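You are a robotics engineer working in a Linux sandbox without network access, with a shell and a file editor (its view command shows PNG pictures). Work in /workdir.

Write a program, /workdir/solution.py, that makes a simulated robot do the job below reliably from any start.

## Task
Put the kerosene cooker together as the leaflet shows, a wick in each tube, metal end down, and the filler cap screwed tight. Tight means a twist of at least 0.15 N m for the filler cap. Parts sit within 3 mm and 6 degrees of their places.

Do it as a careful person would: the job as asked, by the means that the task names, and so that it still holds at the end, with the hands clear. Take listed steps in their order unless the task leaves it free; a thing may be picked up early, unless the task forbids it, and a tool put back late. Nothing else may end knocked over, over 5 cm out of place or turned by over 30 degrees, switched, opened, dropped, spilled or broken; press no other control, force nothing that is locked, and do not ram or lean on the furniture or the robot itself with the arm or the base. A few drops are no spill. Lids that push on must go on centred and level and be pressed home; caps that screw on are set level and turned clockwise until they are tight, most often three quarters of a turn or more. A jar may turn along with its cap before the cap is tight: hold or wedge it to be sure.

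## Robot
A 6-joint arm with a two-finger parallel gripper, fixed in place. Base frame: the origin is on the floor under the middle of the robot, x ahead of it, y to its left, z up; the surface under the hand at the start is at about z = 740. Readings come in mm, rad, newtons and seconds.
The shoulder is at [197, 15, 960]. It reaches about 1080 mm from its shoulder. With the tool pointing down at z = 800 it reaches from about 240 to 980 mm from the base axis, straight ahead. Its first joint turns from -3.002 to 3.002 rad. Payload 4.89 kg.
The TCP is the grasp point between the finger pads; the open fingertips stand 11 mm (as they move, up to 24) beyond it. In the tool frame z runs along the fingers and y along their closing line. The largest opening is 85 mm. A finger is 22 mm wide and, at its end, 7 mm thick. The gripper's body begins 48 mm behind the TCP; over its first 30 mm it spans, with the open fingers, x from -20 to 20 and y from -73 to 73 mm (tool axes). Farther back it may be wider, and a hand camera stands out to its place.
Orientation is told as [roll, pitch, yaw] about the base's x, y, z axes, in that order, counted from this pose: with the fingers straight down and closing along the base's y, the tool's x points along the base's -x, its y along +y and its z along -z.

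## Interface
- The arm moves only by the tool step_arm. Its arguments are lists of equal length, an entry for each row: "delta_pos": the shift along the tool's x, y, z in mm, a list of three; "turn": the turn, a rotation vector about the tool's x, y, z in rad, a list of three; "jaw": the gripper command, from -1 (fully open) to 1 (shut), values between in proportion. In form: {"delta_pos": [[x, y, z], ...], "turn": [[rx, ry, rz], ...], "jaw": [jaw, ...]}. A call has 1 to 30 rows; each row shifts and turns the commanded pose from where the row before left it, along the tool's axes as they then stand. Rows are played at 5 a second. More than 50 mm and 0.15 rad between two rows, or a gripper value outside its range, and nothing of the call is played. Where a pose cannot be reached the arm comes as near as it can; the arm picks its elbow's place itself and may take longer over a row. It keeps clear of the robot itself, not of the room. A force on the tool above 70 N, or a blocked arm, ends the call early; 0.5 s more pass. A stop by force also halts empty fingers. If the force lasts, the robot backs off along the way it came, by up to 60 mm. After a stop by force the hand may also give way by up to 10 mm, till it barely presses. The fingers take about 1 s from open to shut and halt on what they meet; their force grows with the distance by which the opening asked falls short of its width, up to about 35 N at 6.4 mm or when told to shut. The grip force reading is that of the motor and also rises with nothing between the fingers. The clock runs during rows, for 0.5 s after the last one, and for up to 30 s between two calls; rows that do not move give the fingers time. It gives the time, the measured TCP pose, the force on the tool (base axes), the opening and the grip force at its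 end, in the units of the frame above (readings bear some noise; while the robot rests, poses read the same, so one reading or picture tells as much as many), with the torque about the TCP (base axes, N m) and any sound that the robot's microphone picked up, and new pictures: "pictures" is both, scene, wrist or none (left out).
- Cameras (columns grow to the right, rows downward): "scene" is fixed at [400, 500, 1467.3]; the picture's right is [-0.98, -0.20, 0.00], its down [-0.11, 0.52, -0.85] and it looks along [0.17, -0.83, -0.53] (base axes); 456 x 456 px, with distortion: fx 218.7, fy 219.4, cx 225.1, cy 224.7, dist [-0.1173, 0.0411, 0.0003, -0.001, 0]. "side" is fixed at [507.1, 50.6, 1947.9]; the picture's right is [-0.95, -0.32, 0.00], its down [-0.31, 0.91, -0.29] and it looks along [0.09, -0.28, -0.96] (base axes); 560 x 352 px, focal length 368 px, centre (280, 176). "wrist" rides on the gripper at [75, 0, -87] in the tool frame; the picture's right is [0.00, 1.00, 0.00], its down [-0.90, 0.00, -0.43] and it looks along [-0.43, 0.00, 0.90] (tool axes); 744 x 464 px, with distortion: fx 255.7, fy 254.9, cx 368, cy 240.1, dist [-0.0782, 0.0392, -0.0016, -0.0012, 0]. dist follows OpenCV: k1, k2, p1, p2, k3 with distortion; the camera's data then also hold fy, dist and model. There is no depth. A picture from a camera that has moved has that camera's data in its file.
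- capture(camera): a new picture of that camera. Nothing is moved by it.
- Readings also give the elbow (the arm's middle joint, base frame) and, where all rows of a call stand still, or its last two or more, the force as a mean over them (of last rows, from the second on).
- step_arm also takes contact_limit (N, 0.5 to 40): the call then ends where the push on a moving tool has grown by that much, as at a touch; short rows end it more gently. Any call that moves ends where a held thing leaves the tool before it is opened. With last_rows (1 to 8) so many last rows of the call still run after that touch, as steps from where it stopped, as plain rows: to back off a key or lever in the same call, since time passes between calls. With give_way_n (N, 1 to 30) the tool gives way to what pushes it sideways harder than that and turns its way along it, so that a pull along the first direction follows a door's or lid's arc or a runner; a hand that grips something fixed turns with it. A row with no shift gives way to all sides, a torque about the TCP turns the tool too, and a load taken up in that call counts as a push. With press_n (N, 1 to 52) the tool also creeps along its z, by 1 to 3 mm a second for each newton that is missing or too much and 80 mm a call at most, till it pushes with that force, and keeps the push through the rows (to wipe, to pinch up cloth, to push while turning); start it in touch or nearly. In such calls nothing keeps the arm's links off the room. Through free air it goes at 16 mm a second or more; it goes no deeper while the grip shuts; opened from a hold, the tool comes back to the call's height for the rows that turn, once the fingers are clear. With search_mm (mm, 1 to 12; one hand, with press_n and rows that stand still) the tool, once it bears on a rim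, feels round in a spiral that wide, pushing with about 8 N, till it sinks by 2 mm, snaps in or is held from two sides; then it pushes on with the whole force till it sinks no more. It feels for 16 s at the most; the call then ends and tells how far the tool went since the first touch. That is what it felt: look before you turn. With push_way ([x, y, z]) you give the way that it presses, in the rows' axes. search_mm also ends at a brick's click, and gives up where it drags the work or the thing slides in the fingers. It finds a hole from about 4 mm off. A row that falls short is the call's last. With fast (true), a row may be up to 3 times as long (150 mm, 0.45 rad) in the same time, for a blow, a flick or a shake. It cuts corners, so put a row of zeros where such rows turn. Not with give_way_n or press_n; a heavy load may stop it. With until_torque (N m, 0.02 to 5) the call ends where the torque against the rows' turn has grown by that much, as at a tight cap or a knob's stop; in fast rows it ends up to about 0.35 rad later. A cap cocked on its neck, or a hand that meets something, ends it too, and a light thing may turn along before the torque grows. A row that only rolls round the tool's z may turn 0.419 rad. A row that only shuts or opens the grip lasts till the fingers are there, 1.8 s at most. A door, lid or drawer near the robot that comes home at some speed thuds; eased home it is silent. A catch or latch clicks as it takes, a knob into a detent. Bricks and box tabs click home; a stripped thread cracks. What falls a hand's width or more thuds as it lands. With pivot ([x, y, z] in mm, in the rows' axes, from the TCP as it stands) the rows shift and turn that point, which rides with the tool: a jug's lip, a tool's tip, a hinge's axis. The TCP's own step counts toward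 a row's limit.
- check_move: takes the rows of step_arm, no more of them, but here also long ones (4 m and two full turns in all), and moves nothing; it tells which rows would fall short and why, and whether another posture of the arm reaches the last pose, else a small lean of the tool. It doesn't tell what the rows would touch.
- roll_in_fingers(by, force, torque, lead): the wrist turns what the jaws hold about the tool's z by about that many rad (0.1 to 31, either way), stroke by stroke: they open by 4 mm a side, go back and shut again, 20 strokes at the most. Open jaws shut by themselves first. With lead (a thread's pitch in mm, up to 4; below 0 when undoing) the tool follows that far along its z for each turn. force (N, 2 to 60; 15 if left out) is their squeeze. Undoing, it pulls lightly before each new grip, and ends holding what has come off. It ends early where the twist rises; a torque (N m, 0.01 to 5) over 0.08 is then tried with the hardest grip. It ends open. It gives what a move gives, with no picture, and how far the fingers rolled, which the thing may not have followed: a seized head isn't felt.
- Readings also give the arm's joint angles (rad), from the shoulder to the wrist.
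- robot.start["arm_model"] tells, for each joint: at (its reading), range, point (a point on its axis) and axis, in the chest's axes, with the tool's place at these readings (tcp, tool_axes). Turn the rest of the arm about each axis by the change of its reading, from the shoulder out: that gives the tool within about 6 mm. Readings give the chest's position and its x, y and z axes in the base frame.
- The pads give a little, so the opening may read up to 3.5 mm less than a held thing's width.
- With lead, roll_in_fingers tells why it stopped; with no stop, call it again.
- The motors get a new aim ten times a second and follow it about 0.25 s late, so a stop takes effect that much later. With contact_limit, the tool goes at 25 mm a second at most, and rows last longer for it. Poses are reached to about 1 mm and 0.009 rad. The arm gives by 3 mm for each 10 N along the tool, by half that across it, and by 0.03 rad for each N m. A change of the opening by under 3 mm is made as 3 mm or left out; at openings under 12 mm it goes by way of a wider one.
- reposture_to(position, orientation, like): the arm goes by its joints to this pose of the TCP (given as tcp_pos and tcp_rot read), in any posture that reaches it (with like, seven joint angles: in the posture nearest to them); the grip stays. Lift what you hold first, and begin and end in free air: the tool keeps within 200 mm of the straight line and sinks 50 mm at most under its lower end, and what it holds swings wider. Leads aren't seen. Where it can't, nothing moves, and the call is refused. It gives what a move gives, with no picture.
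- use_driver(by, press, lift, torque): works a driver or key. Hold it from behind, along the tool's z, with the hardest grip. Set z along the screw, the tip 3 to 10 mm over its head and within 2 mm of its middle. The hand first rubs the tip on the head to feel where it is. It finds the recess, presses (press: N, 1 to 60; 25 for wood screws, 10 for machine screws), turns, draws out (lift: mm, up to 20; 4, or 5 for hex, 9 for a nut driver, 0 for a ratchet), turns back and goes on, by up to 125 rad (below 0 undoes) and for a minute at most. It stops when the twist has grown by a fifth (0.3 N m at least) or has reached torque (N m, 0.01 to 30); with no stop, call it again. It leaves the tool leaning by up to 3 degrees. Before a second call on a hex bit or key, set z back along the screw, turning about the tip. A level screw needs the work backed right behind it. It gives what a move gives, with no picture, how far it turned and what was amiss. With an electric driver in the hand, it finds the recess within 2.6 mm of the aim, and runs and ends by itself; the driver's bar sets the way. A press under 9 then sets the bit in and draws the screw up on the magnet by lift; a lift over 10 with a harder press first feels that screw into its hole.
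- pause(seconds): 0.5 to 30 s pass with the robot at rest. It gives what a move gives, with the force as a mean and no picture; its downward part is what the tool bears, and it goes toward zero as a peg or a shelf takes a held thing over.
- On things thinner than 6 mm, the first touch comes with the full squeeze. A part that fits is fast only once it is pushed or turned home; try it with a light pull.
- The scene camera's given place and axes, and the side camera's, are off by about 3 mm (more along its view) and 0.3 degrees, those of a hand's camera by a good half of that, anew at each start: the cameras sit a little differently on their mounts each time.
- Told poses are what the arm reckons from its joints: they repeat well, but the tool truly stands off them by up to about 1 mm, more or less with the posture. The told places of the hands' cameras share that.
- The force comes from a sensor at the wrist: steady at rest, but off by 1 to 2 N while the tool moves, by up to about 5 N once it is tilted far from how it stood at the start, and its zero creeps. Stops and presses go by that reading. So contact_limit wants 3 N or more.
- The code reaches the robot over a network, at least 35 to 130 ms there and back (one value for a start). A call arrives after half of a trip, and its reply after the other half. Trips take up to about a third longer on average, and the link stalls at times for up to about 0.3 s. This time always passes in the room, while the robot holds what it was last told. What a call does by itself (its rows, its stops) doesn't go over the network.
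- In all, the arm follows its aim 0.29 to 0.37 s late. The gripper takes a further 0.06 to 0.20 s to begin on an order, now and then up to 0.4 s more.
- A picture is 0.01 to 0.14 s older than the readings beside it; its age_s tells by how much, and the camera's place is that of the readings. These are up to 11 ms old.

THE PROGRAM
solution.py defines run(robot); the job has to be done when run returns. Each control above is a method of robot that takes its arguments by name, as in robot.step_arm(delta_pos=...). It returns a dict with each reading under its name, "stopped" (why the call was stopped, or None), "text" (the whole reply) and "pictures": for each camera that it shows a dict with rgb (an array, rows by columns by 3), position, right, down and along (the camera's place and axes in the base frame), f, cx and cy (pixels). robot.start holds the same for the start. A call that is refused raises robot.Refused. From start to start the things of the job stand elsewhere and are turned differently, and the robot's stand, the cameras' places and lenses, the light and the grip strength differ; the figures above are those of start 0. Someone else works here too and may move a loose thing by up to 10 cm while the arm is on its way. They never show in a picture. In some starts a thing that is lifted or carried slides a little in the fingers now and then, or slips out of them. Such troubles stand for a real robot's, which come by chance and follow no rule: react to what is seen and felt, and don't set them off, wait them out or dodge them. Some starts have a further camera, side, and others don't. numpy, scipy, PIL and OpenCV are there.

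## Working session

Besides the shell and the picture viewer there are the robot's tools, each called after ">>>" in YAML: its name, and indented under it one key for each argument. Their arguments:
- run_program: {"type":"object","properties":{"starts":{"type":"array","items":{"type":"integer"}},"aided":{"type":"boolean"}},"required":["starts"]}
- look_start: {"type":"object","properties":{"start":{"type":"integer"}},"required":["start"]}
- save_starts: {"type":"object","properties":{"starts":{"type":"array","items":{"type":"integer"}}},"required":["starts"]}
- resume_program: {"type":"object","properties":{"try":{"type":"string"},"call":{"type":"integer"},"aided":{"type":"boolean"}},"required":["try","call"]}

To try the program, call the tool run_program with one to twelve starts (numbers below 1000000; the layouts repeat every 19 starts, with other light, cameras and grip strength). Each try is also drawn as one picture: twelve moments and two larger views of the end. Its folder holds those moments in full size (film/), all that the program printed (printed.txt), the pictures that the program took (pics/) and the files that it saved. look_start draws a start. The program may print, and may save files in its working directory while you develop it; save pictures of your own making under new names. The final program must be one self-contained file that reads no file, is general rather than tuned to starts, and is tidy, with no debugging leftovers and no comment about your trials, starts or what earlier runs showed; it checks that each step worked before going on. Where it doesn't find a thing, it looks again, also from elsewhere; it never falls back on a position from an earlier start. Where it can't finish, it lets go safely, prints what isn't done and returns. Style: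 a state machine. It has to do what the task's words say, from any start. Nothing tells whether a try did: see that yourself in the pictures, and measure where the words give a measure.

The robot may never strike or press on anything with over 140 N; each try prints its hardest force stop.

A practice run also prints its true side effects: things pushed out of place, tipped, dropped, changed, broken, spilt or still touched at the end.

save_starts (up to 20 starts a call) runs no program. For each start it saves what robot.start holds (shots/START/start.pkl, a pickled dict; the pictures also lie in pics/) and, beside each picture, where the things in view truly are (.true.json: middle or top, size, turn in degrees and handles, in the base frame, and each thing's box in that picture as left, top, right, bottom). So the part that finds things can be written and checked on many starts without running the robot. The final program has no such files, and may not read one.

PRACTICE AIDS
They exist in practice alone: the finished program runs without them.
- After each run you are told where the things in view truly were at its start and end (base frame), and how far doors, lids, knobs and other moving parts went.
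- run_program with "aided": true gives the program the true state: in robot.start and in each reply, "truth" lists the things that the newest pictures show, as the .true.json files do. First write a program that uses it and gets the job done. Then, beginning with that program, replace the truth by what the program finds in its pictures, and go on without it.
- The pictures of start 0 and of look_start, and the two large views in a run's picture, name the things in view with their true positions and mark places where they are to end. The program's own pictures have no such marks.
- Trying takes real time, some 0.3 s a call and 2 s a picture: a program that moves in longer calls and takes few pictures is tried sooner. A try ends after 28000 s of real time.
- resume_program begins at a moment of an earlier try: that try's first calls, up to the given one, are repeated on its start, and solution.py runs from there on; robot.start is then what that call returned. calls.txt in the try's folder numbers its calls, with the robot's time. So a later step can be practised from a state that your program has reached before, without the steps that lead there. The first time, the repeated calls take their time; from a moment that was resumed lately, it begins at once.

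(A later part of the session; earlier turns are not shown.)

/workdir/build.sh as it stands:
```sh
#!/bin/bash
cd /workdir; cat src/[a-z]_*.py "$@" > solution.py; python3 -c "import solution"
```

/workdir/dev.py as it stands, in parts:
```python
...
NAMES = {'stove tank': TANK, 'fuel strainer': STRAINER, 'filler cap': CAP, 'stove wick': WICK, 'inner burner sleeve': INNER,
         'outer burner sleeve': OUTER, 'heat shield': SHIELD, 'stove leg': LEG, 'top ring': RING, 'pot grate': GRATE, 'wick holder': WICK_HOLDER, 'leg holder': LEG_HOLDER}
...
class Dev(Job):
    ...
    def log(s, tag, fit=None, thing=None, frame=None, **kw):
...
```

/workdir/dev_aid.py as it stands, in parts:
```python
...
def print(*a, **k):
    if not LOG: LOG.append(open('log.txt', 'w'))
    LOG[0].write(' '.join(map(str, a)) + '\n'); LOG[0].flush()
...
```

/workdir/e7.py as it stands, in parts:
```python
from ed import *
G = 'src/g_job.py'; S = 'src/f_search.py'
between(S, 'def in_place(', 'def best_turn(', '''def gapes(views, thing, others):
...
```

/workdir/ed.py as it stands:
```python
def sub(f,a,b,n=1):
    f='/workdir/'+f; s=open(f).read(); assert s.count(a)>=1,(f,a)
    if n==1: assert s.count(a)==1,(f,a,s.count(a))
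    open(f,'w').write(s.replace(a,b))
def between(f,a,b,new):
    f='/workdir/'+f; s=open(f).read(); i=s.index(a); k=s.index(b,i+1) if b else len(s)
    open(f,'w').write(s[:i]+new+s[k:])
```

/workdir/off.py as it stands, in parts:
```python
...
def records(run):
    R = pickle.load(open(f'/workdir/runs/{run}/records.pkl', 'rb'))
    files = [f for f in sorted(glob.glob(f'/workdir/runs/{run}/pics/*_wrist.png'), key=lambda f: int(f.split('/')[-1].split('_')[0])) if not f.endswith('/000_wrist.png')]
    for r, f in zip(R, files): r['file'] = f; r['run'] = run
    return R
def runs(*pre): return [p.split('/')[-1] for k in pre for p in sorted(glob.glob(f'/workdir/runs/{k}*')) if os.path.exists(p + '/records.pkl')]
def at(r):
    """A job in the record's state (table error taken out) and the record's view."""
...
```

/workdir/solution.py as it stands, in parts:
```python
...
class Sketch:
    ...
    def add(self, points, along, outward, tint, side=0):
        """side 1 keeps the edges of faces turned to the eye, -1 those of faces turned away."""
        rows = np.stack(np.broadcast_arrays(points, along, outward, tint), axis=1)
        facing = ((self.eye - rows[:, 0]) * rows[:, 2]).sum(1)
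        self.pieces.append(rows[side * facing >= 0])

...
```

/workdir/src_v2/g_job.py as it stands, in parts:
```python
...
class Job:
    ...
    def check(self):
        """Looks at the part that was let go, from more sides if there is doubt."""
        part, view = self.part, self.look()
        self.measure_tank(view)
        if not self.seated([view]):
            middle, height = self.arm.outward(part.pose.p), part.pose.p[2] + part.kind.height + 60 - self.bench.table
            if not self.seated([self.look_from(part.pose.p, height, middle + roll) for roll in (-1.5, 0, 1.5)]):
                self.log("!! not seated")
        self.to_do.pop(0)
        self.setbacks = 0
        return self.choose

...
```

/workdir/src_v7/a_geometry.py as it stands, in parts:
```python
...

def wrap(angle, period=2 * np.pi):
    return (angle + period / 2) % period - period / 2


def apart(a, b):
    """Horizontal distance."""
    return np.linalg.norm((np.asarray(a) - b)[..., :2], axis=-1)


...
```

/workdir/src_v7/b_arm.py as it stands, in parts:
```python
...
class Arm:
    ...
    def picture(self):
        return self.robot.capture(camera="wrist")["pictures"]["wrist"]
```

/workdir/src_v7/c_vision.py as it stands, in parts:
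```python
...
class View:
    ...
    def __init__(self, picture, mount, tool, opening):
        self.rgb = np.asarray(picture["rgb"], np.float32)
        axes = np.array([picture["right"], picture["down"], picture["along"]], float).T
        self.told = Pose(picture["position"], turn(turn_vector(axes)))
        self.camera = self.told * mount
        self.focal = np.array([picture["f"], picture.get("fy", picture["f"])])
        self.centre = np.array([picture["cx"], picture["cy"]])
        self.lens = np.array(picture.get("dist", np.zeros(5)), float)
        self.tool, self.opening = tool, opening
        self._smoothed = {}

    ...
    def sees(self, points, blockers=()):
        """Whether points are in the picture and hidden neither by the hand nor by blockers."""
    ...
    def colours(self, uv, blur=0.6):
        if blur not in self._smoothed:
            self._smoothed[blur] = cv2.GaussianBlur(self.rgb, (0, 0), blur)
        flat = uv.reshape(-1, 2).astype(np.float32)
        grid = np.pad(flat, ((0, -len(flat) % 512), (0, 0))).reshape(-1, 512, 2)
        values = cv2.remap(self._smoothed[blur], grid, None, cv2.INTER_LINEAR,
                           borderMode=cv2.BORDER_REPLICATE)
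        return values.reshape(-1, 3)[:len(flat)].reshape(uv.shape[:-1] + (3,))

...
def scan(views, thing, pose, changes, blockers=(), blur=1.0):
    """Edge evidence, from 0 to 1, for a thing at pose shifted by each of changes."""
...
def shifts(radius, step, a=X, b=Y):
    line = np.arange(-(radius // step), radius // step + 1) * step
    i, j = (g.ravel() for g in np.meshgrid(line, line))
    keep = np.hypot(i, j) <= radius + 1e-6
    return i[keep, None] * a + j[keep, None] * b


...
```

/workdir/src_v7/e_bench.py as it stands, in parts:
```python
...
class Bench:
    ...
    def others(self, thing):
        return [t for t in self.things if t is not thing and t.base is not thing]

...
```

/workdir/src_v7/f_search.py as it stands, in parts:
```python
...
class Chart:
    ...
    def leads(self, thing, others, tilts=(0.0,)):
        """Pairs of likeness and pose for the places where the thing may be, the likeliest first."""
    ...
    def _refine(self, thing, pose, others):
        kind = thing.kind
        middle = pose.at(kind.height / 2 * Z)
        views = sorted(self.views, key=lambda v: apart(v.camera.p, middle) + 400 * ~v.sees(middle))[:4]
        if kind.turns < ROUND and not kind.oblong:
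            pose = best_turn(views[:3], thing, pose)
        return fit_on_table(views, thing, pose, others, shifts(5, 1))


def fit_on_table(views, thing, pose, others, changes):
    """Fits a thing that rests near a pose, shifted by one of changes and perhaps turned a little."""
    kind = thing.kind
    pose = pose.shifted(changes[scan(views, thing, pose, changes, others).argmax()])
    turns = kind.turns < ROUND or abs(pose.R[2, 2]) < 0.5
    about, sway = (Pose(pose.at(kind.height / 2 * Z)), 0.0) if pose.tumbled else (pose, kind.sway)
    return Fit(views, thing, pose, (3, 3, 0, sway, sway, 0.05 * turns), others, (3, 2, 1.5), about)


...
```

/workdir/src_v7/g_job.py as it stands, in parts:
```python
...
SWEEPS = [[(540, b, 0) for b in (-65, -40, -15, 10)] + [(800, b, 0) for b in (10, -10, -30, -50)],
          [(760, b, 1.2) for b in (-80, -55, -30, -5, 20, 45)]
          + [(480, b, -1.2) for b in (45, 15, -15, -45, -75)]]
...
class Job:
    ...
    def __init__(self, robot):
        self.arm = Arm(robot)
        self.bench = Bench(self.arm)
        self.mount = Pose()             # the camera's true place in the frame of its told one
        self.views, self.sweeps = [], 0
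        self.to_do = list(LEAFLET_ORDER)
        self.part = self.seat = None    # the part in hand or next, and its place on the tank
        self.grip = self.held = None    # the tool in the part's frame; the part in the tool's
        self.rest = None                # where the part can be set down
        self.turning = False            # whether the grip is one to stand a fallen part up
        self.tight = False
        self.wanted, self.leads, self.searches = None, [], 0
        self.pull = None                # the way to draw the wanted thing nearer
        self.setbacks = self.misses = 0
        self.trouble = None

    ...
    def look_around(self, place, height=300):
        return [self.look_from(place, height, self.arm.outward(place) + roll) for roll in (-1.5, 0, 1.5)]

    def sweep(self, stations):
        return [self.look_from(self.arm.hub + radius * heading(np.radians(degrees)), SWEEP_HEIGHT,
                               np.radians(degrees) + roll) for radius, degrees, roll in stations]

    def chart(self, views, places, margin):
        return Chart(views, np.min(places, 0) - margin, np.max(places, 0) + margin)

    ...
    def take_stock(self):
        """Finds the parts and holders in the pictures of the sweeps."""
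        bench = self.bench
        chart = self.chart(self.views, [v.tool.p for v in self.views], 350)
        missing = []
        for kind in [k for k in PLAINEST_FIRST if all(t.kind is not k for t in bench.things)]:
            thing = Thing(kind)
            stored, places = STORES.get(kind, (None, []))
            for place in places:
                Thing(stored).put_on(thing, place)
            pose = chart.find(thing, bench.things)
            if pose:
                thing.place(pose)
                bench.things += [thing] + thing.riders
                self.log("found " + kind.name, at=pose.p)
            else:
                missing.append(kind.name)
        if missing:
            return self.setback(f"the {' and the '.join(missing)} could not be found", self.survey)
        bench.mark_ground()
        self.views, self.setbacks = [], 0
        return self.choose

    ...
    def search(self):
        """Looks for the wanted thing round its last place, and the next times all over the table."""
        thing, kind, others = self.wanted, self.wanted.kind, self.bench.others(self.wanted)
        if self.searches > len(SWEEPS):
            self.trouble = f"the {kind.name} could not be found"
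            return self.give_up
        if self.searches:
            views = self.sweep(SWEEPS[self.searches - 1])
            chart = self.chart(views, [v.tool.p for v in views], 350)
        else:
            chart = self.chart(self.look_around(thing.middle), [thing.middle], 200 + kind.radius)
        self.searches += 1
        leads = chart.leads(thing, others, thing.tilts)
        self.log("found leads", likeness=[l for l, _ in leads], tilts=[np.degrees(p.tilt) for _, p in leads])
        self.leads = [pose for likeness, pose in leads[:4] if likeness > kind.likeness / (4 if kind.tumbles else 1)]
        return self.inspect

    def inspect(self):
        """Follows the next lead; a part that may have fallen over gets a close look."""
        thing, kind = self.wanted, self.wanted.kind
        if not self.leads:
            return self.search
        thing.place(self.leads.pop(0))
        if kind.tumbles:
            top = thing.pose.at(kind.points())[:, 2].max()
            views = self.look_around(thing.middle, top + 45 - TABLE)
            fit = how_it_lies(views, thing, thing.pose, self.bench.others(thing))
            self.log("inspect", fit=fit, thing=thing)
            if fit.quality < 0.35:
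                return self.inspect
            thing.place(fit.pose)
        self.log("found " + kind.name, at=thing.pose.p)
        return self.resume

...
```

View /tmp/a.png

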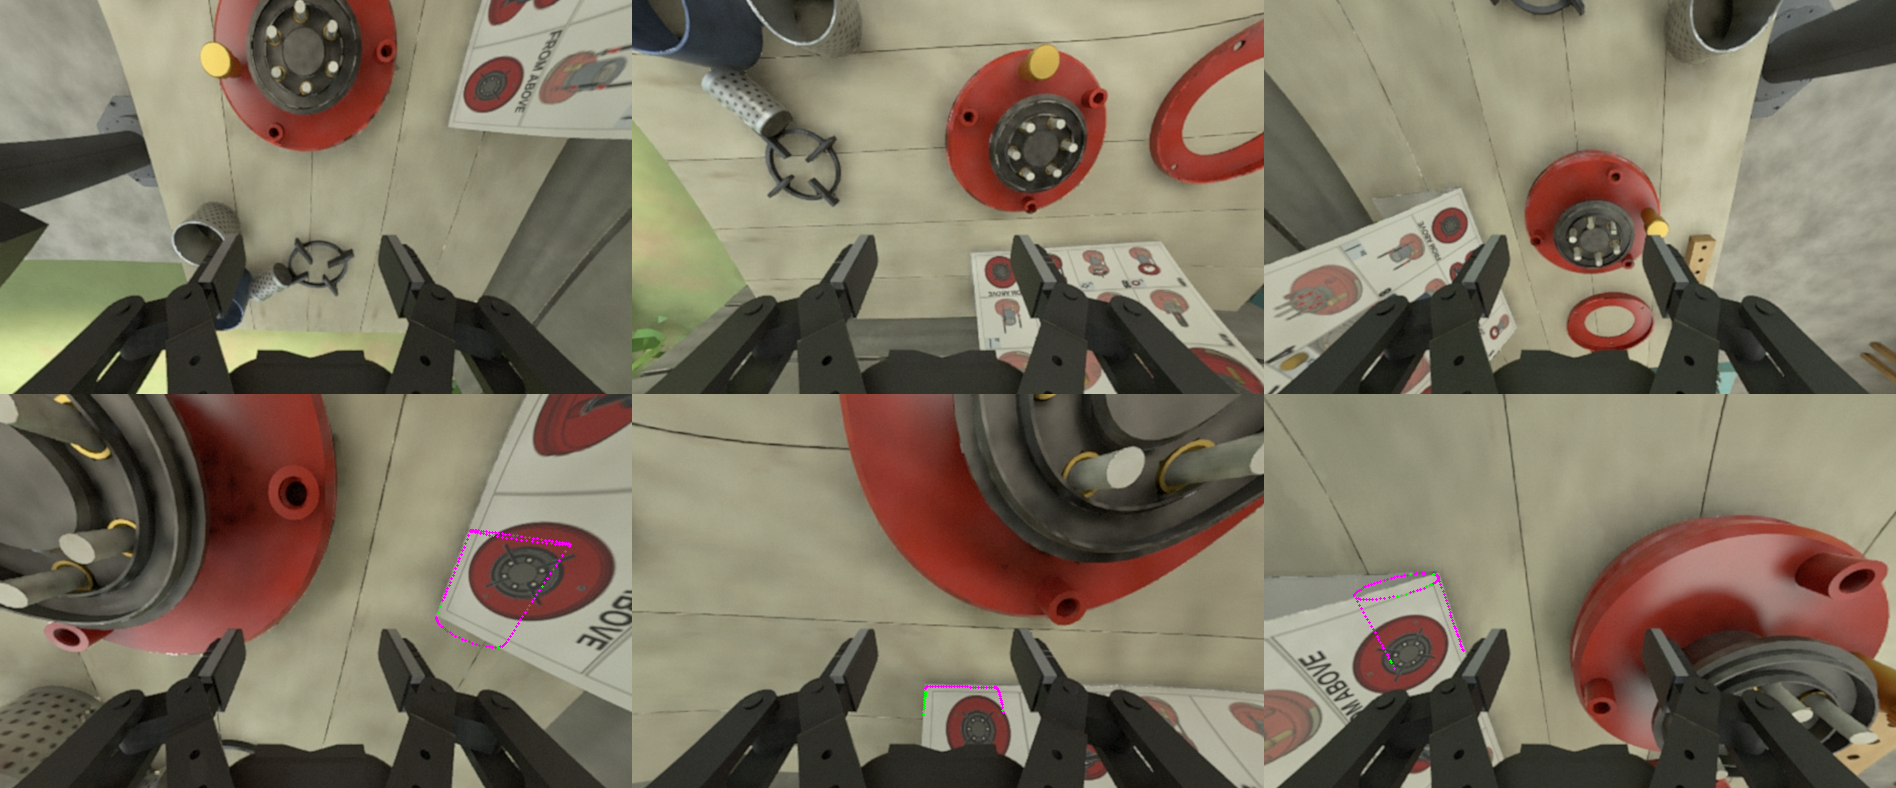

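```bash
cd /workdir && cat > t_nov.py <<'EOF'
from off import *
from multiprocessing import Pool
import re
np.set_printoptions(precision=2)
def jobs():
    for run in runs('017', '022', '024', '025', '027', '028', '015', '021'):
        calls = [int(l.split()[0]) for l in open(f'runs/{run}/log.txt') if 'found leads' in l]
        for n in calls: yield run, n
def one(a):
    run, n = a; R = records(run)
    k = max(i for i, r in enumerate(R) if r['n'] <= n)
    j = at(R[k])[0]; part = j.part
    if part is None or not part.kind.tumbles or j.held: return None
    part.handled = True
    rs = R[k - 2:k + 1]
    if np.ptp([r['tool'][0][:2] for r in rs], axis=0).max() > 120: rs = R[k - 7:k + 1]
    V = [at(r)[1] for r in rs]
    old = [at(r)[1] for r in R[:8]]
    for v in old: v.camera = v.told * j.mount
    oth = j.bench.others(part)
    ch = j.chart(V, [part.middle], 200 + part.kind.radius) if len(V) == 3 else j.chart(V, [v.tool.p for v in V], 350)
    T = [t for r in rs for t in r['truth'] if NAMES.get(t['name']) is part.kind]
    out = []
    for l, p in ch.leads(part, oth, part.tilts)[:4]:
        if l < part.kind.likeness / 4: continue
        mid = p.at(part.kind.height / 2 * Z)
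        d = min([apart(np.array(t['centre']), mid) for t in T] + [999])
        near = lambda W: sorted(W, key=lambda v: apart(v.camera.p, mid) + 400 * ~v.sees(mid))[:3]
        out.append((round(float(l), 2), int(d), int(np.degrees(p.tilt)), round(float(scan(near(V), part, p, shifts(2, 1), oth).max()), 2), round(float(scan(near(old), part, p, shifts(2, 1)).max()), 2)))
    return run, n, part.kind.name, len(V), out
for o in Pool(2).imap(one, list(jobs())):
    if o: print(*o, flush=True)
EOF
time python3 t_nov.py 2>&1 | cut -c1-200
```

```text
017_start80 46 strainer 3 [(0.2, 25, 84, 0.46, 0.03), (0.11, 2, 180, 0.4, 0.08), (0.09, 326, 179, 0.43, 0.35), (0.08, 63, 84, 0.19, 0.16)]
017_start80 71 strainer 8 [(0.09, 6, 180, 0.38, 0.05), (0.09, 329, 180, 0.41, 0.33), (0.07, 379, 84, 0.27, 0.25)]
017_start80 112 strainer 8 [(0.09, 291, 84, 0.33, 0.12), (0.04, 658, 180, 0.24, 0.0), (0.04, 588, 180, 0.19, 0.15), (0.04, 811, 84, 0.18, 0.08)]
017_start80 130 filler cap 3 [(0.12, 999, 180, 0.61, 0.57), (0.09, 999, 180, 0.46, 0.12)]
017_start80 164 filler cap 8 [(0.15, 999, 89, 0.4, 0.0)]
017_start80 186 filler cap 8 [(0.15, 999, 89, 0.27, 0.06), (0.08, 999, 90, 0.37, 0.04), (0.07, 999, 179, 0.34, 0.03)]
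017_start80 237 wick 3 [(0.18, 3, 89, 0.46, 0.02), (0.09, 23, 1, 0.34, 0.04), (0.09, 218, 0, 0.27, 0.09)]
017_start80 344 inner sleeve 3 [(0.41, 3, 89, 0.63, 0.08), (0.05, 188, 0, 0.29, 0.09)]
017_start80 378 inner sleeve 8 [(0.3, 3, 90, 0.59, 0.08), (0.06, 29, 0, 0.41, 0.1), (0.04, 257, 0, 0.47, 0.5)]
017_start80 427 inner sleeve 8 [(0.25, 3, 90, 0.6, 0.08), (0.16, 560, 0, 0.43, 0.0), (0.12, 426, 0, 0.53, 0.4), (0.06, 20, 90, 0.4, 0.09)]
017_start80 465 outer sleeve 3 [(0.15, 2, 0, 0.42, 0.49)]
017_start80 483 outer sleeve 3 [(0.16, 3, 0, 0.45, 0.49)]
017_start80 501 outer sleeve 3 [(0.18, 2, 0, 0.45, 0.49)]
017_start80 519 outer sleeve 3 [(0.15, 2, 0, 0.42, 0.48), (0.04, 84, 89, 0.3, 0.22), (0.04, 13, 90, 0.33, 0.24)]
017_start80 537 outer sleeve 3 [(0.17, 2, 0, 0.44, 0.48)]
017_start80 555 outer sleeve 3 [(0.18, 3, 0, 0.44, 0.48)]
017_start80 573 outer sleeve 3 [(0.18, 2, 0, 0.44, 0.49), (0.05, 20, 89, 0.29, 0.23)]
017_start80 591 outer sleeve 3 [(0.16, 3, 0, 0.43, 0.49), (0.04, 84, 89, 0.3, 0.22)]
017_start80 609 outer sleeve 3 [(0.18, 3, 0, 0.46, 0.49)]
017_start80 627 outer sleeve 3 [(0.18, 2, 0, 0.46, 0.48), (0.05, 18, 89, 0.29, 0.25)]
017_start80 645 outer sleeve 3 [(0.18, 3, 0, 0.48, 0.49)]
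017_start80 663 outer sleeve 3 [(0.17, 3, 0, 0.46, 0.49), (0.05, 21, 90, 0.31, 0.24)]
017_start80 681 outer sleeve 3 [(0.19, 3, 0, 0.47, 0.49)]
017_start80 699 outer sleeve 3 [(0.16, 3, 0, 0.44, 0.49)]
017_start80 717 outer sleeve 3 [(0.17, 3, 0, 0.45, 0.49)]
017_start80 735 outer sleeve 3 [(0.17, 3, 0, 0.45, 0.49)]
017_start80 756 leg 3 [(0.04, 181, 92, 0.55, 0.26)]
017_start80 772 leg 3 []
017_start80 794 leg 3 [(0.19, 66, 92, 0.82, 0.12), (0.15, 64, 92, 0.78, 0.16), (0.06, 114, 0, 0.42, 0.15), (0.04, 189, 1, 0.36, 0.18)]
017_start81 45 strainer 3 [(0.18, 136, 84, 0.5, 0.35), (0.14, 128, 84, 0.47, 0.29), (0.09, 1, 179, 0.35, 0.04), (0.04, 287, 0, 0.32, 0.29)]
017_start81 88 strainer 8 [(0.12, 648, 180, 0.54, 0.4), (0.08, 0, 180, 0.34, 0.03), (0.07, 434, 84, 0.26, 0.25), (0.05, 478, 84, 0.22, 0.2)]
017_start81 184 filler cap 3 [(0.46, 1, 179, 0.57, 0.05), (0.04, 169, 0, 0.27, 0.17)]
017_start81 218 filler cap 8 [(0.44, 2, 180, 0.59, 0.05), (0.07, 535, 180, 0.3, 0.3), (0.05, 543, 89, 0.33, 0.32)]
017_start81 265 filler cap 8 [(0.38, 2, 180, 0.61, 0.04), (0.1, 528, 90, 0.34, 0.26), (0.07, 548, 180, 0.3, 0.29), (0.04, 165, 0, 0.19, 0.15)]
017_start81 287 filler cap 3 [(0.49, 2, 179, 0.58, 0.05), (0.08, 169, 0, 0.33, 0.17)]
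017_start81 309 filler cap 3 [(0.4, 2, 179, 0.6, 0.05), (0.07, 169, 0, 0.33, 0.17)]
017_start81 331 filler cap 3 [(0.48, 2, 180, 0.59, 0.05), (0.07, 170, 0, 0.35, 0.19)]
017_start81 353 filler cap 3 [(0.45, 2, 180, 0.6, 0.05), (0.06, 169, 0, 0.35, 0.19)]
017_start81 387 filler cap 8 [(0.49, 2, 179, 0.62, 0.05), (0.07, 533, 180, 0.31, 0.29), (0.07, 544, 89, 0.35, 0.32), (0.04, 456, 90, 0.17, 0.16)]
017_start81 409 filler cap 3 [(0.46, 2, 180, 0.59, 0.05), (0.06, 169, 0, 0.33, 0.18), (0.04, 236, 89, 0.3, 0.19)]
017_start81 431 filler cap 3 [(0.53, 2, 180, 0.61, 0.05), (0.06, 169, 0, 0.32, 0.16)]
017_start81 453 filler cap 3 [(0.48, 2, 180, 0.6, 0.05), (0.07, 169, 0, 0.29, 0.16)]
017_start81 483 wick 3 [(0.07, 91, 0, 0.3, 0.14), (0.05, 92, 0, 0.22, 0.18), (0.04, 83, 90, 0.19, 0.18)]
017_start81 496 wick 3 [(0.05, 90, 0, 0.23, 0.17), (0.04, 83, 90, 0.19, 0.18)]
017_start81 509 wick 3 [(0.06, 90, 0, 0.25, 0.17), (0.05, 63, 89, 0.22, 0.15), (0.04, 83, 90, 0.19, 0.18)]
017_start81 522 wick 3 [(0.06, 90, 0, 0.23, 0.17)]
017_start81 535 wick 3 [(0.06, 84, 0, 0.31, 0.2), (0.05, 89, 0, 0.23, 0.16)]
017_start81 548 wick 3 [(0.07, 92, 0, 0.26, 0.18)]
017_start81 561 wick 3 [(0.05, 89, 0, 0.23, 0.15), (0.04, 60, 90, 0.22, 0.21), (0.04, 83, 90, 0.19, 0.18), (0.04, 175, 180, 0.2, 0.1)]
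017_start81 574 wick 3 [(0.06, 83, 0, 0.3, 0.2), (0.06, 61, 90, 0.24, 0.2), (0.05, 90, 0, 0.23, 0.17), (0.04, 179, 180, 0.19, 0.12)]
017_start81 587 wick 3 [(0.07, 84, 0, 0.33, 0.2), (0.06, 92, 0, 0.24, 0.18), (0.05, 61, 90, 0.22, 0.2), (0.04, 180, 180, 0.19, 0.12)]
017_start81 600 wick 3 [(0.04, 61, 90, 0.21, 0.2), (0.04, 84, 90, 0.18, 0.17)]
017_start81 613 wick 3 [(0.06, 83, 0, 0.31, 0.2), (0.06, 91, 0, 0.24, 0.18), (0.05, 61, 90, 0.22, 0.2), (0.04, 180, 180, 0.2, 0.12)]
017_start81 626 wick 3 [(0.07, 90, 0, 0.24, 0.17), (0.05, 83, 90, 0.19, 0.18)]
017_start81 639 wick 3 [(0.05, 61, 90, 0.23, 0.21), (0.05, 88, 0, 0.22, 0.15)]
017_start81 652 wick 3 [(0.07, 90, 0, 0.25, 0.17), (0.04, 84, 90, 0.18, 0.17)]
017_start81 665 wick 3 [(0.07, 91, 0, 0.25, 0.18), (0.05, 58, 0, 0.3, 0.16), (0.04, 83, 90, 0.19, 0.18)]
017_start81 678 wick 3 [(0.07, 90, 0, 0.25, 0.17), (0.06, 84, 0, 0.3, 0.2)]
017_start83 45 strainer 3 [(0.2, 26, 84, 0.46, 0.05), (0.14, 4, 180, 0.46, 0.05), (0.09, 15, 179, 0.32, 0.14), (0.08, 274, 0, 0.41, 0.25)]
017_start83 106 filler cap 3 [(0.57, 1, 180, 0.69, 0.01), (0.07, 226, 89, 0.34, 0.31)]
017_start83 134 filler cap 3 [(0.58, 0, 180, 0.7, 0.04), (0.06, 229, 0, 0.37, 0.16)]
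017_start83 232 wick 3 [(0.24, 1, 90, 0.53, 0.04), (0.13, 131, 0, 0.34, 0.26), (0.09, 27, 1, 0.31, 0.12)]
017_start83 331 inner sleeve 3 [(0.25, 2, 89, 0.58, 0.12), (0.09, 20, 89, 0.44, 0.12), (0.05, 253, 0, 0.34, 0.15), (0.05, 228, 0, 0.36, 0.17)]
017_start83 375 inner sleeve 8 [(0.21, 1, 89, 0.55, 0.12), (0.09, 273, 90, 0.35, 0.36), (0.05, 121, 180, 0.42, 0.41), (0.05, 369, 0, 0.53, 0.46)]
017_start83 415 inner sleeve 8 [(0.17, 748, 0, 0.48, 0.0), (0.11, 559, 90, 0.49, 0.48), (0.1, 20, 90, 0.5, 0.12), (0.08, 367, 0, 0.35, 0.0)]
017_start83 447 inner sleeve 3 [(0.33, 2, 89, 0.7, 0.12), (0.08, 26, 89, 0.39, 0.12), (0.07, 98, 0, 0.55, 0.29)]
017_start83 469 inner sleeve 3 [(0.35, 3, 89, 0.7, 0.12), (0.11, 26, 89, 0.44, 0.12), (0.09, 98, 0, 0.56, 0.3)]
017_start83 491 inner sleeve 3 [(0.33, 3, 89, 0.7, 0.12), (0.1, 26, 89, 0.42, 0.12), (0.09, 98, 0, 0.56, 0.29), (0.07, 116, 0, 0.5, 0.23)]
017_start83 513 inner sleeve 3 [(0.33, 3, 89, 0.7, 0.12), (0.1, 26, 89, 0.43, 0.12), (0.09, 99, 0, 0.56, 0.3), (0.07, 117, 0, 0.49, 0.23)]
017_start83 535 inner sleeve 3 [(0.34, 3, 89, 0.7, 0.12), (0.11, 26, 89, 0.43, 0.13), (0.08, 99, 0, 0.56, 0.3), (0.07, 116, 0, 0.51, 0.23)]
017_start83 557 inner sleeve 3 [(0.31, 3, 89, 0.69, 0.12), (0.1, 26, 89, 0.42, 0.12), (0.08, 98, 0, 0.56, 0.3), (0.07, 115, 0, 0.5, 0.23)]
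017_start83 579 inner sleeve 3 [(0.31, 3, 89, 0.7, 0.12), (0.1, 98, 0, 0.56, 0.3), (0.09, 21, 90, 0.41, 0.13), (0.05, 63, 180, 0.33, 0.11)]
017_start83 604 outer sleeve 3 [(0.19, 1, 0, 0.72, 0.63), (0.09, 24, 90, 0.47, 0.24), (0.05, 152, 90, 0.3, 0.13)]
017_start83 626 outer sleeve 3 [(0.28, 2, 0, 0.71, 0.63), (0.1, 23, 90, 0.48, 0.26), (0.07, 153, 89, 0.31, 0.14), (0.04, 59, 0, 0.36, 0.13)]
017_start83 660 outer sleeve 8 [(0.3, 1, 0, 0.69, 0.63), (0.16, 372, 90, 0.42, 0.15), (0.09, 542, 90, 0.39, 0.0)]
017_start83 701 outer sleeve 3 [(0.08, 446, 90, 0.38, 0.16)]
017_start83 719 outer sleeve 3 [(0.28, 2, 0, 0.69, 0.63), (0.05, 30, 90, 0.34, 0.35)]
017_start83 737 outer sleeve 3 [(0.27, 2, 0, 0.69, 0.63), (0.06, 20, 89, 0.4, 0.25)]
017_start83 755 outer sleeve 3 [(0.24, 2, 0, 0.68, 0.63), (0.08, 18, 89, 0.47, 0.29)]
017_start83 773 outer sleeve 3 [(0.25, 2, 0, 0.66, 0.63), (0.05, 50, 0, 0.36, 0.15)]
017_start83 791 outer sleeve 3 [(0.29, 2, 0, 0.69, 0.63), (0.06, 15, 89, 0.38, 0.32), (0.05, 48, 0, 0.35, 0.14)]
017_start83 809 outer sleeve 3 [(0.24, 1, 0, 0.66, 0.63)]
017_start83 827 outer sleeve 3 [(0.26, 2, 0, 0.65, 0.63), (0.08, 17, 90, 0.47, 0.33), (0.05, 45, 0, 0.38, 0.15)]
017_start83 845 outer sleeve 3 [(0.28, 2, 0, 0.65, 0.63), (0.08, 16, 90, 0.46, 0.34), (0.05, 43, 0, 0.37, 0.15)]
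017_start83 863 outer sleeve 3 [(0.28, 2, 0, 0.66, 0.63)]
017_start83 881 outer sleeve 3 [(0.25, 2, 0, 0.65, 0.62)]
017_start83 899 outer sleeve 3 [(0.31, 2, 0, 0.67, 0.63)]
017_start83 917 outer sleeve 3 [(0.36, 1, 0, 0.69, 0.63)]
017_start83 939 outer sleeve 3 [(0.43, 2, 0, 0.74, 0.62)]
017_start83 961 outer sleeve 3 [(0.37, 2, 0, 0.75, 0.62)]
017_start83 986 leg 3 [(0.1, 193, 92, 0.46, 0.16), (0.05, 156, 92, 0.32, 0.15)]
017_start83 1002 leg 3 [(0.18, 47, 92, 0.83, 0.21), (0.13, 80, 92, 0.45, 0.19), (0.1, 26, 1, 0.56, 0.33), (0.06, 113, 1, 0.56, 0.22)]
017_start83 1024 leg 3 [(0.34, 48, 92, 0.88, 0.19), (0.12, 79, 92, 0.49, 0.19), (0.06, 67, 1, 0.52, 0.21), (0.05, 98, 0, 0.42, 0.29)]
017_start86 46 strainer 3 [(0.57, 1, 0, 0.58, 0.06), (0.19, 101, 84, 0.51, 0.32), (0.12, 147, 179, 0.48, 0.31), (0.11, 25, 84, 0.36, 0.03)]
017_start86 92 filler cap 3 [(0.51, 1, 180, 0.65, 0.0), (0.06, 250, 0, 0.25, 0.15)]
017_start86 192 wick 3 [(0.27, 2, 89, 0.54, 0.03), (0.08, 55, 180, 0.17, 0.06), (0.05, 193, 179, 0.26, 0.04)]
017_start86 267 inner sleeve 3 [(0.4, 2, 90, 0.6, 0.08), (0.11, 20, 89, 0.44, 0.09), (0.05, 195, 180, 0.33, 0.23), (0.05, 18, 0, 0.37, 0.07)]
017_start86 311 inner sleeve 8 [(0.33, 2, 90, 0.66, 0.08), (0.09, 542, 0, 0.49, 0.51), (0.06, 475, 0, 0.42, 0.42)]
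017_start86 360 inner sleeve 8 [(0.26, 3, 89, 0.62, 0.08), (0.17, 635, 0, 0.46, 0.0), (0.07, 696, 89, 0.32, 0.28), (0.06, 291, 0, 0.25, 0.0)]
017_start86 401 outer sleeve 3 [(0.38, 1, 0, 0.6, 0.6)]
017_start86 423 outer sleeve 3 [(0.39, 1, 0, 0.6, 0.59)]
017_start86 445 outer sleeve 3 [(0.39, 1, 0, 0.59, 0.6)]
017_start86 467 outer sleeve 3 [(0.4, 1, 0, 0.6, 0.6)]
017_start86 489 outer sleeve 3 [(0.38, 1, 0, 0.6, 0.59)]
017_start86 511 outer sleeve 3 [(0.39, 1, 0, 0.59, 0.59)]
017_start86 533 outer sleeve 3 [(0.38, 1, 0, 0.59, 0.6)]
017_start86 555 outer sleeve 3 [(0.39, 1, 0, 0.6, 0.6)]
017_start86 577 outer sleeve 3 [(0.38, 1, 0, 0.59, 0.6)]
017_start86 599 outer sleeve 3 [(0.38, 1, 0, 0.6, 0.59)]
017_start86 621 outer sleeve 3 [(0.39, 1, 0, 0.6, 0.6)]
017_start86 643 outer sleeve 3 [(0.36, 1, 0, 0.59, 0.59)]
017_start86 665 outer sleeve 3 [(0.36, 1, 0, 0.62, 0.6)]
017_start86 687 outer sleeve 3 [(0.36, 1, 0, 0.61, 0.6)]
017_start86 709 outer sleeve 3 [(0.39, 1, 0, 0.62, 0.59)]
017_start86 731 outer sleeve 3 [(0.36, 1, 0, 0.59, 0.59)]
017_start86 760 leg 3 [(0.07, 101, 92, 0.46, 0.21), (0.05, 96, 92, 0.31, 0.2)]
017_start86 773 leg 3 [(0.07, 101, 92, 0.48, 0.24), (0.05, 97, 92, 0.3, 0.19)]
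017_start86 786 leg 3 [(0.08, 101, 92, 0.46, 0.23), (0.05, 97, 92, 0.3, 0.2)]
017_start86 799 leg 3 [(0.05, 91, 92, 0.29, 0.17), (0.04, 65, 92, 0.27, 0.09)]
017_start86 819 leg 3 [(0.33, 1, 92, 0.64, 0.08), (0.15, 15, 92, 0.43, 0.04)]
017_start86 836 leg 3 [(0.26, 1, 92, 0.64, 0.08), (0.09, 18, 92, 0.4, 0.06), (0.04, 67, 0, 0.36, 0.2)]
017_start86 844 leg 3 [(0.27, 1, 92, 0.66, 0.08), (0.12, 17, 92, 0.39, 0.06), (0.06, 67, 0, 0.39, 0.2)]
017_start86 852 leg 3 [(0.27, 1, 92, 0.65, 0.08), (0.11, 19, 92, 0.37, 0.02), (0.05, 66, 0, 0.38, 0.2)]
017_start86 860 leg 3 [(0.27, 1, 92, 0.66, 0.08), (0.1, 23, 92, 0.33, 0.02), (0.06, 60, 0, 0.34, 0.2)]
017_start86 868 leg 3 [(0.27, 1, 92, 0.64, 0.06), (0.1, 17, 92, 0.39, 0.06), (0.05, 64, 1, 0.38, 0.22)]
022_start110 36 strainer 3 [(0.48, 1, 0, 0.57, 0.05), (0.19, 199, 84, 0.49, 0.31), (0.17, 190, 84, 0.46, 0.34), (0.06, 240, 180, 0.37, 0.28)]
022_start110 66 strainer 3 [(0.17, 129, 84, 0.45, 0.32), (0.08, 20, 84, 0.3, 0.02), (0.08, 3, 180, 0.39, 0.02)]
022_start110 105 filler cap 3 [(0.42, 999, 89, 0.58, 0.02), (0.18, 999, 90, 0.43, 0.01)]
022_start110 201 wick 3 [(0.18, 0, 89, 0.46, 0.03), (0.1, 212, 0, 0.32, 0.18), (0.08, 217, 0, 0.45, 0.17), (0.04, 119, 180, 0.22, 0.17)]
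022_start110 254 wick 8 [(0.16, 0, 89, 0.42, 0.03), (0.15, 154, 0, 0.34, 0.31), (0.1, 163, 90, 0.3, 0.26), (0.1, 196, 0, 0.27, 0.28)]
022_start110 279 wick 3 [(0.21, 0, 89, 0.53, 0.03), (0.1, 211, 0, 0.37, 0.18), (0.05, 221, 0, 0.68, 0.17)]
022_start110 306 wick 3 [(0.14, 0, 89, 0.43, 0.03), (0.06, 210, 0, 0.56, 0.16), (0.05, 226, 0, 0.55, 0.14), (0.05, 210, 180, 0.33, 0.05)]
022_start110 359 wick 8 [(0.18, 0, 89, 0.47, 0.03), (0.17, 155, 0, 0.32, 0.34), (0.11, 362, 0, 0.24, 0.25), (0.08, 420, 90, 0.29, 0.3)]
022_start110 418 wick 8 [(0.17, 0, 90, 0.45, 0.03), (0.05, 190, 89, 0.24, 0.03)]
022_start110 444 wick 3 [(0.15, 0, 89, 0.42, 0.03), (0.06, 223, 0, 0.62, 0.17), (0.05, 211, 180, 0.35, 0.04)]
022_start110 488 wick 8 [(0.17, 156, 0, 0.32, 0.33), (0.16, 0, 89, 0.45, 0.03), (0.08, 420, 90, 0.29, 0.29), (0.08, 128, 0, 0.27, 0.27)]
022_start110 522 wick 3 [(0.09, 8, 89, 0.31, 0.02), (0.09, 212, 0, 0.33, 0.18), (0.08, 7, 90, 0.32, 0.03), (0.05, 227, 0, 0.45, 0.14)]
022_start110 549 wick 3 [(0.13, 0, 89, 0.42, 0.03), (0.06, 224, 0, 0.56, 0.15)]
022_start110 584 wick 8 [(0.16, 0, 89, 0.49, 0.03), (0.15, 156, 0, 0.3, 0.33), (0.09, 127, 0, 0.29, 0.27)]
022_start110 610 wick 3 [(0.15, 0, 90, 0.48, 0.03), (0.1, 196, 0, 0.39, 0.18), (0.07, 217, 0, 0.59, 0.16), (0.05, 16, 90, 0.22, 0.03)]
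022_start110 663 wick 8 [(0.18, 156, 0, 0.33, 0.34), (0.17, 0, 89, 0.44, 0.03), (0.09, 127, 0, 0.28, 0.27), (0.08, 165, 90, 0.25, 0.3)]
022_start110 698 wick 3 [(0.16, 0, 89, 0.46, 0.03), (0.06, 214, 0, 0.58, 0.16), (0.05, 226, 0, 0.61, 0.14)]
022_start110 735 inner sleeve 3 [(0.2, 0, 90, 0.48, 0.08), (0.05, 15, 90, 0.35, 0.07)]
022_start110 812 outer sleeve 3 [(0.32, 1, 0, 0.56, 0.12)]
022_start110 863 leg 3 [(0.31, 1, 92, 0.58, 0.04), (0.13, 19, 92, 0.37, 0.02), (0.05, 188, 2, 0.35, 0.14)]
022_start112 45 strainer 3 [(0.12, 7, 180, 0.37, 0.02), (0.1, 207, 0, 0.38, 0.24), (0.08, 22, 84, 0.26, 0.02), (0.07, 233, 84, 0.26, 0.11)]
022_start112 140 filler cap 3 [(0.52, 1, 180, 0.6, 0.05), (0.06, 225, 89, 0.3, 0.2), (0.05, 113, 0, 0.26, 0.09)]
022_start112 166 filler cap 3 [(0.4, 1, 180, 0.56, 0.01), (0.05, 161, 89, 0.25, 0.21)]
022_start112 295 wick 3 [(0.24, 1, 89, 0.5, 0.03), (0.13, 236, 0, 0.4, 0.31), (0.1, 196, 1, 0.45, 0.26), (0.06, 189, 89, 0.29, 0.1)]
022_start112 345 wick 3 [(0.08, 3, 89, 0.27, 0.01), (0.06, 67, 0, 0.26, 0.22), (0.05, 167, 90, 0.23, 0.23)]
022_start112 388 wick 8 [(0.18, 2, 90, 0.43, 0.02), (0.15, 191, 0, 0.32, 0.31), (0.15, 216, 0, 0.38, 0.22), (0.1, 221, 90, 0.29, 0.24)]
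022_start112 494 inner sleeve 3 [(0.6, 1, 0, 0.62, 0.18)]
022_start112 545 outer sleeve 3 [(0.34, 1, 0, 0.53, 0.04), (0.05, 218, 90, 0.26, 0.19)]
022_start112 594 leg 3 [(0.35, 2, 92, 0.63, 0.04), (0.16, 20, 92, 0.47, 0.07)]
022_start115 46 strainer 3 [(0.2, 26, 84, 0.41, 0.02), (0.13, 5, 180, 0.39, 0.02), (0.12, 222, 84, 0.3, 0.27), (0.05, 200, 0, 0.31, 0.3)]
022_start115 142 filler cap 3 [(0.48, 1, 179, 0.6, 0.03), (0.06, 119, 90, 0.23, 0.21), (0.05, 158, 0, 0.23, 0.1)]
022_start115 244 wick 3 [(0.24, 0, 90, 0.52, 0.04)]
022_start115 349 inner sleeve 3 [(0.2, 1, 89, 0.47, 0.12), (0.09, 139, 90, 0.32, 0.35), (0.05, 249, 0, 0.27, 0.08)]
022_start115 447 outer sleeve 3 [(0.28, 0, 0, 0.54, 0.07)]
022_start115 497 leg 3 [(0.36, 1, 92, 0.64, 0.15), (0.17, 20, 92, 0.43, 0.1)]
022_start118 46 strainer 3 [(0.39, 2, 180, 0.61, 0.05), (0.11, 47, 179, 0.45, 0.33), (0.1, 21, 84, 0.36, 0.05)]
022_start118 101 filler cap 3 [(0.59, 2, 180, 0.64, 0.03), (0.06, 161, 0, 0.24, 0.23)]
022_start118 154 wick 3 [(0.2, 1, 89, 0.43, 0.04), (0.07, 172, 0, 0.47, 0.3), (0.06, 171, 180, 0.23, 0.06), (0.05, 187, 0, 0.43, 0.18)]
022_start118 258 inner sleeve 3 [(0.05, 999, 0, 0.32, 0.17)]
022_start118 283 inner sleeve 8 [(0.04, 999, 180, 0.34, 0.32)]
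022_start118 314 inner sleeve 8 [(0.16, 998, 0, 0.47, 0.0), (0.1, 999, 0, 0.46, 0.46), (0.04, 999, 89, 0.29, 0.27), (0.04, 999, 90, 0.23, 0.22)]
022_start118 367 outer sleeve 3 [(0.32, 2, 0, 0.59, 0.17)]
022_start118 436 leg 3 [(0.37, 2, 92, 0.66, 0.03)]
024_start137 209 leg 3 [(0.06, 103, 92, 0.33, 0.26), (0.06, 182, 92, 0.32, 0.26)]
024_start142 75 outer sleeve 3 [(0.26, 2, 0, 0.57, 0.12)]
024_start144 116 heat shield 3 [(0.33, 1, 0, 0.55, 0.13), (0.04, 117, 90, 0.26, 0.17)]
025_start137 176 leg 3 [(0.05, 184, 92, 0.32, 0.26), (0.04, 103, 92, 0.31, 0.26)]
027_start149 273 leg 3 []
027_start149 284 leg 3 [(0.04, 29, 92, 0.32, 0.17)]
027_start150 36 strainer 3 [(0.58, 1, 0, 0.61, 0.11), (0.12, 67, 180, 0.46, 0.26), (0.08, 24, 84, 0.32, 0.0), (0.04, 252, 0, 0.3, 0.23)]
027_start154 236 outer sleeve 3 [(0.35, 1, 0, 0.59, 0.11)]
027_start156 286 leg 3 [(0.07, 184, 92, 0.36, 0.28), (0.06, 106, 92, 0.32, 0.28)]
028_start155 228 outer sleeve 3 [(0.36, 1, 0, 0.57, 0.1), (0.05, 78, 90, 0.29, 0.16)]
028_start160 290 leg 3 [(0.09, 133, 92, 0.33, 0.16), (0.07, 27, 92, 0.4, 0.32)]
028_start162 56 filler cap 3 [(0.56, 999, 180, 0.64, 0.03), (0.06, 999, 89, 0.27, 0.21), (0.04, 999, 180, 0.34, 0.19)]
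028_start162 245 inner sleeve 3 [(0.12, 507, 90, 0.48, 0.43), (0.08, 501, 0, 0.43, 0.38), (0.05, 200, 90, 0.24, 0.24)]
028_start162 289 inner sleeve 8 [(0.11, 1, 90, 0.47, 0.25), (0.07, 598, 0, 0.53, 0.54), (0.07, 971, 90, 0.33, 0.33), (0.06, 511, 0, 0.44, 0.45)]
028_start162 312 inner sleeve 3 [(0.2, 1, 90, 0.48, 0.29), (0.08, 167, 89, 0.34, 0.24), (0.04, 254, 0, 0.27, 0.15)]
021_start102 203 inner sleeve 3 [(0.61, 2, 0, 0.64, 0.13), (0.08, 208, 0, 0.38, 0.19), (0.08, 166, 89, 0.32, 0.19), (0.06, 183, 89, 0.29, 0.18)]
021_start103 280 leg 3 []
021_start105 53 filler cap 3 [(0.5, 999, 180, 0.6, 0.05), (0.1, 999, 89, 0.32, 0.22)]
021_start107 36 strainer 3 [(0.55, 1, 0, 0.61, 0.08), (0.17, 73, 84, 0.55, 0.25), (0.1, 25, 84, 0.36, 0.02), (0.1, 158, 180, 0.44, 0.22)]
real	6m47.492s
user	13m20.971s
sys	0m2.894s
```

```bash
cd /workdir && python3 - <<'EOF'
from ed import *
sub('src/f_search.py', '''        middle = pose.at(kind.height / 2 * Z)
        views = sorted(self.views, key=lambda v: apart(v.camera.p, middle) + 400 * ~v.sees(middle))[:4]
''', '''        views = nearest_first(self.views, pose.at(kind.height / 2 * Z))[:4]
''')
sub('src/f_search.py', '''def fit_on_table(''', '''def nearest_first(views, point):
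    return sorted(views, key=lambda view: apart(view.camera.p, point) + 400 * ~view.sees(point))


def unchanged(earlier, later, thing, pose):
    """Whether what looks like the thing at a pose in later views was there in earlier ones too."""
    middle = pose.at(thing.kind.height / 2 * Z)
    then, now = (scan(nearest_first(views, middle)[:3], thing, pose, shifts(2, 1)).max()
                 for views in (earlier, later))
    return then > 0.78 * now


def fit_on_table(''')
sub('src/g_job.py', '''        self.views, self.setbacks = [], 0
''', '''        self.setbacks = 0
''')
sub('src/g_job.py', '''        self.views, self.sweeps = [], 0
''', '''        self.views, self.sweeps = [], 0     # of the table as it was at first
''')
between('src/g_job.py', '''        if self.searches:
            views = self.sweep''', '''    def inspect(self):''', '''        if self.searches:
            views = self.sweep(SWEEPS[self.searches - 1])
            chart = self.chart(views, [v.tool.p for v in views], 350)
        else:
            views = self.look_around(thing.middle)
            chart = self.chart(views, [thing.middle], 200 + kind.radius)
        self.searches += 1

        def scenery(pose):
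            return thing.handled and apart(pose.p, self.rest.p) > 20 and unchanged(self.views, views, thing, pose)

        least = kind.likeness / (4 if kind.tumbles else 1)
        leads = chart.leads(thing, others, thing.tilts)
        self.log("found leads", likeness=[100 * l for l, _ in leads], old=[bool(scenery(p)) for _, p in leads], tilts=[np.degrees(p.tilt) for _, p in leads])
        self.leads = [pose for likeness, pose in leads if likeness > least and not scenery(pose)][:4]
        return self.inspect

''')
sub('src/c_vision.py', 'self.rgb = np.asarray(picture["rgb"], np.float32)', 'self.rgb = np.asarray(picture["rgb"])')
sub('src/c_vision.py', 'cv2.GaussianBlur(self.rgb, (0, 0), blur)', 'cv2.GaussianBlur(np.float32(self.rgb), (0, 0), blur)')
between('src/a_geometry.py', 'def wrap(', 'def apart(', '')
EOF
grep -n "wrap(\|\.rgb\|\.force\|\.torque" src/*.py dev.py dev_drop.py dev_seat.py | cut -c1-140; cat dev_drop.py
```

```text
src/b_arm.py:66:        self.force = np.array(reply["ft_force"], float)
src/b_arm.py:67:        self.torque = np.array(reply["torque"], float)
src/c_vision.py:15:        self.rgb = np.asarray(picture["rgb"])
src/c_vision.py:41:        size = np.array(self.rgb.shape[1::-1])
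src/c_vision.py:51:        free = np.pad(np.ones(np.subtract(self.rgb.shape[:2], 8), np.uint8), 4)
src/c_vision.py:60:            self._smoothed[blur] = cv2.GaussianBlur(np.float32(self.rgb), (0, 0), blur)
dev.py:60:            out += f" p {a.pose.p} F {a.force} w {a.width} g {a.reply['grasp_force']}"


class Drop(Dev):
    """Practice only: lets each part fall once on its way to the tank."""
    ORDER = [STRAINER, CAP, WICK, INNER, OUTER, LEG]
    def __init__(s, robot):
        Dev.__init__(s, robot); s.to_do = list(s.ORDER); s.fallen = []
        s.rng = np.random.default_rng(int(abs(s.arm.pose.p[0]) * 977) % 100000)
    def choose(s):
        s.stuck = s.bench.loose(RING)
        return Dev.choose(s)
    def give_up(s):
        note('GAVE UP', s.trouble)
        if s.held and not s.lost_hold(): s.lower_to_rest()
        if s.part is None or s.part.base or not s.to_do: return s.retreat
        s.held = None; s.bench.things.remove(s.part); s.part = None; s.to_do.pop(0); s.setbacks = 0
        return s.choose
    def screw(s):
        s.tight = True
        return s.tick_off
    def carry(s):
        arm, b, kind = s.arm, s.bench, s.part.kind
        if kind in s.fallen: return Dev.carry(s)
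        s.fallen.append(kind)
        c = list(b.free_places(s.part))[s.rng.integers(3)]
        lean = s.rng.uniform(0.5, 0.9)
        tool = Pose(c + Z * 200, pointing(arm.outward(c) + s.rng.choice([-1.3, 1.3]) + s.rng.uniform(-.4, .4), -lean))
        low = (tool * s.held).at(kind.points())[:, 2].min()
        mid = (tool * s.held).at(kind.height / 2 * Z)
        tool = tool.shifted([*(c - mid)[:2], TABLE + (s.rng.uniform(70, 110) if kind in (CAP, STRAINER) else 25) - low])
        s.travel(tool); arm.grip(85 if kind not in (OUTER, SHIELD) else 60); arm.play([STILL] * 8); arm.let_slip = True
        note('dropped', kind.name, 'at', c, 'lean %.2f' % lean)
        return s.interrupted()
def run(robot):
    j = Drop(robot)
    try: j.run()
    finally: j.save()
```

```bash
cd /workdir && python3 - <<'EOF'
from ed import *
sub('src/b_arm.py', '''        self.force = np.array(reply["ft_force"], float)
        self.torque = np.array(reply["torque"], float)
''', '')
sub('dev.py', 'F {a.force}', "F {a.reply['ft_force']}")
EOF
cat > final.sh <<'EOF'
#!/bin/bash
# the tidy build: no harness, no log lines
cd /workdir; cat src/[a-z]_*.py | grep -v '^ *self\.log(.*)$' > solution.py; python3 -c "import solution"
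grep -n "log(" solution.py | grep -v np.log; awk 'length > 120 {print FILENAME": "FNR": "length}' solution.py; wc solution.py
EOF
chmod +x final.sh; ./final.sh; python3 -m pyflakes solution.py 2>&1 | head; python3 - <<'EOF'
import re, ast, collections
s = open('/workdir/solution.py').read(); t = ast.parse(s)
names = set()
for n in ast.walk(t):
    if isinstance(n, (ast.FunctionDef, ast.ClassDef)): names.add(n.name)
    if isinstance(n, ast.Name) and isinstance(n.ctx, ast.Store): names.add(n.id)
    if isinstance(n, ast.Attribute) and isinstance(n.ctx, ast.Store): names.add(n.attr)
    if isinstance(n, ast.arg): names.add(n.arg)
print([n for n in names if len(re.findall(r'\b' + n + r'\b', s)) < 2])
# locals that are stored but never loaded
for f in ast.walk(t):
    if isinstance(f, ast.FunctionDef):
        st = {n.id for n in ast.walk(f) if isinstance(n, ast.Name) and isinstance(n.ctx, ast.Store)} | {a.arg for a in f.args.args}
        ld = {n.id for n in ast.walk(f) if isinstance(n, ast.Name) and isinstance(n.ctx, ast.Load)}
        if st - ld - {'_', 'self'}: print(f.name, st - ld - {'_', 'self'})
at = {n.attr for n in ast.walk(t) if isinstance(n, ast.Attribute) and isinstance(n.ctx, ast.Store)}
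al = {n.attr for n in ast.walk(t) if isinstance(n, ast.Attribute) and isinstance(n.ctx, ast.Load)}
print(at - al)
EOF
```

```text
solution.py: 763: 121
solution.py: 778: 126
 1846 10640 88986 solution.py
python3.13: No module named pyflakes
['__mul__']
carry {'arm'}
set()
```

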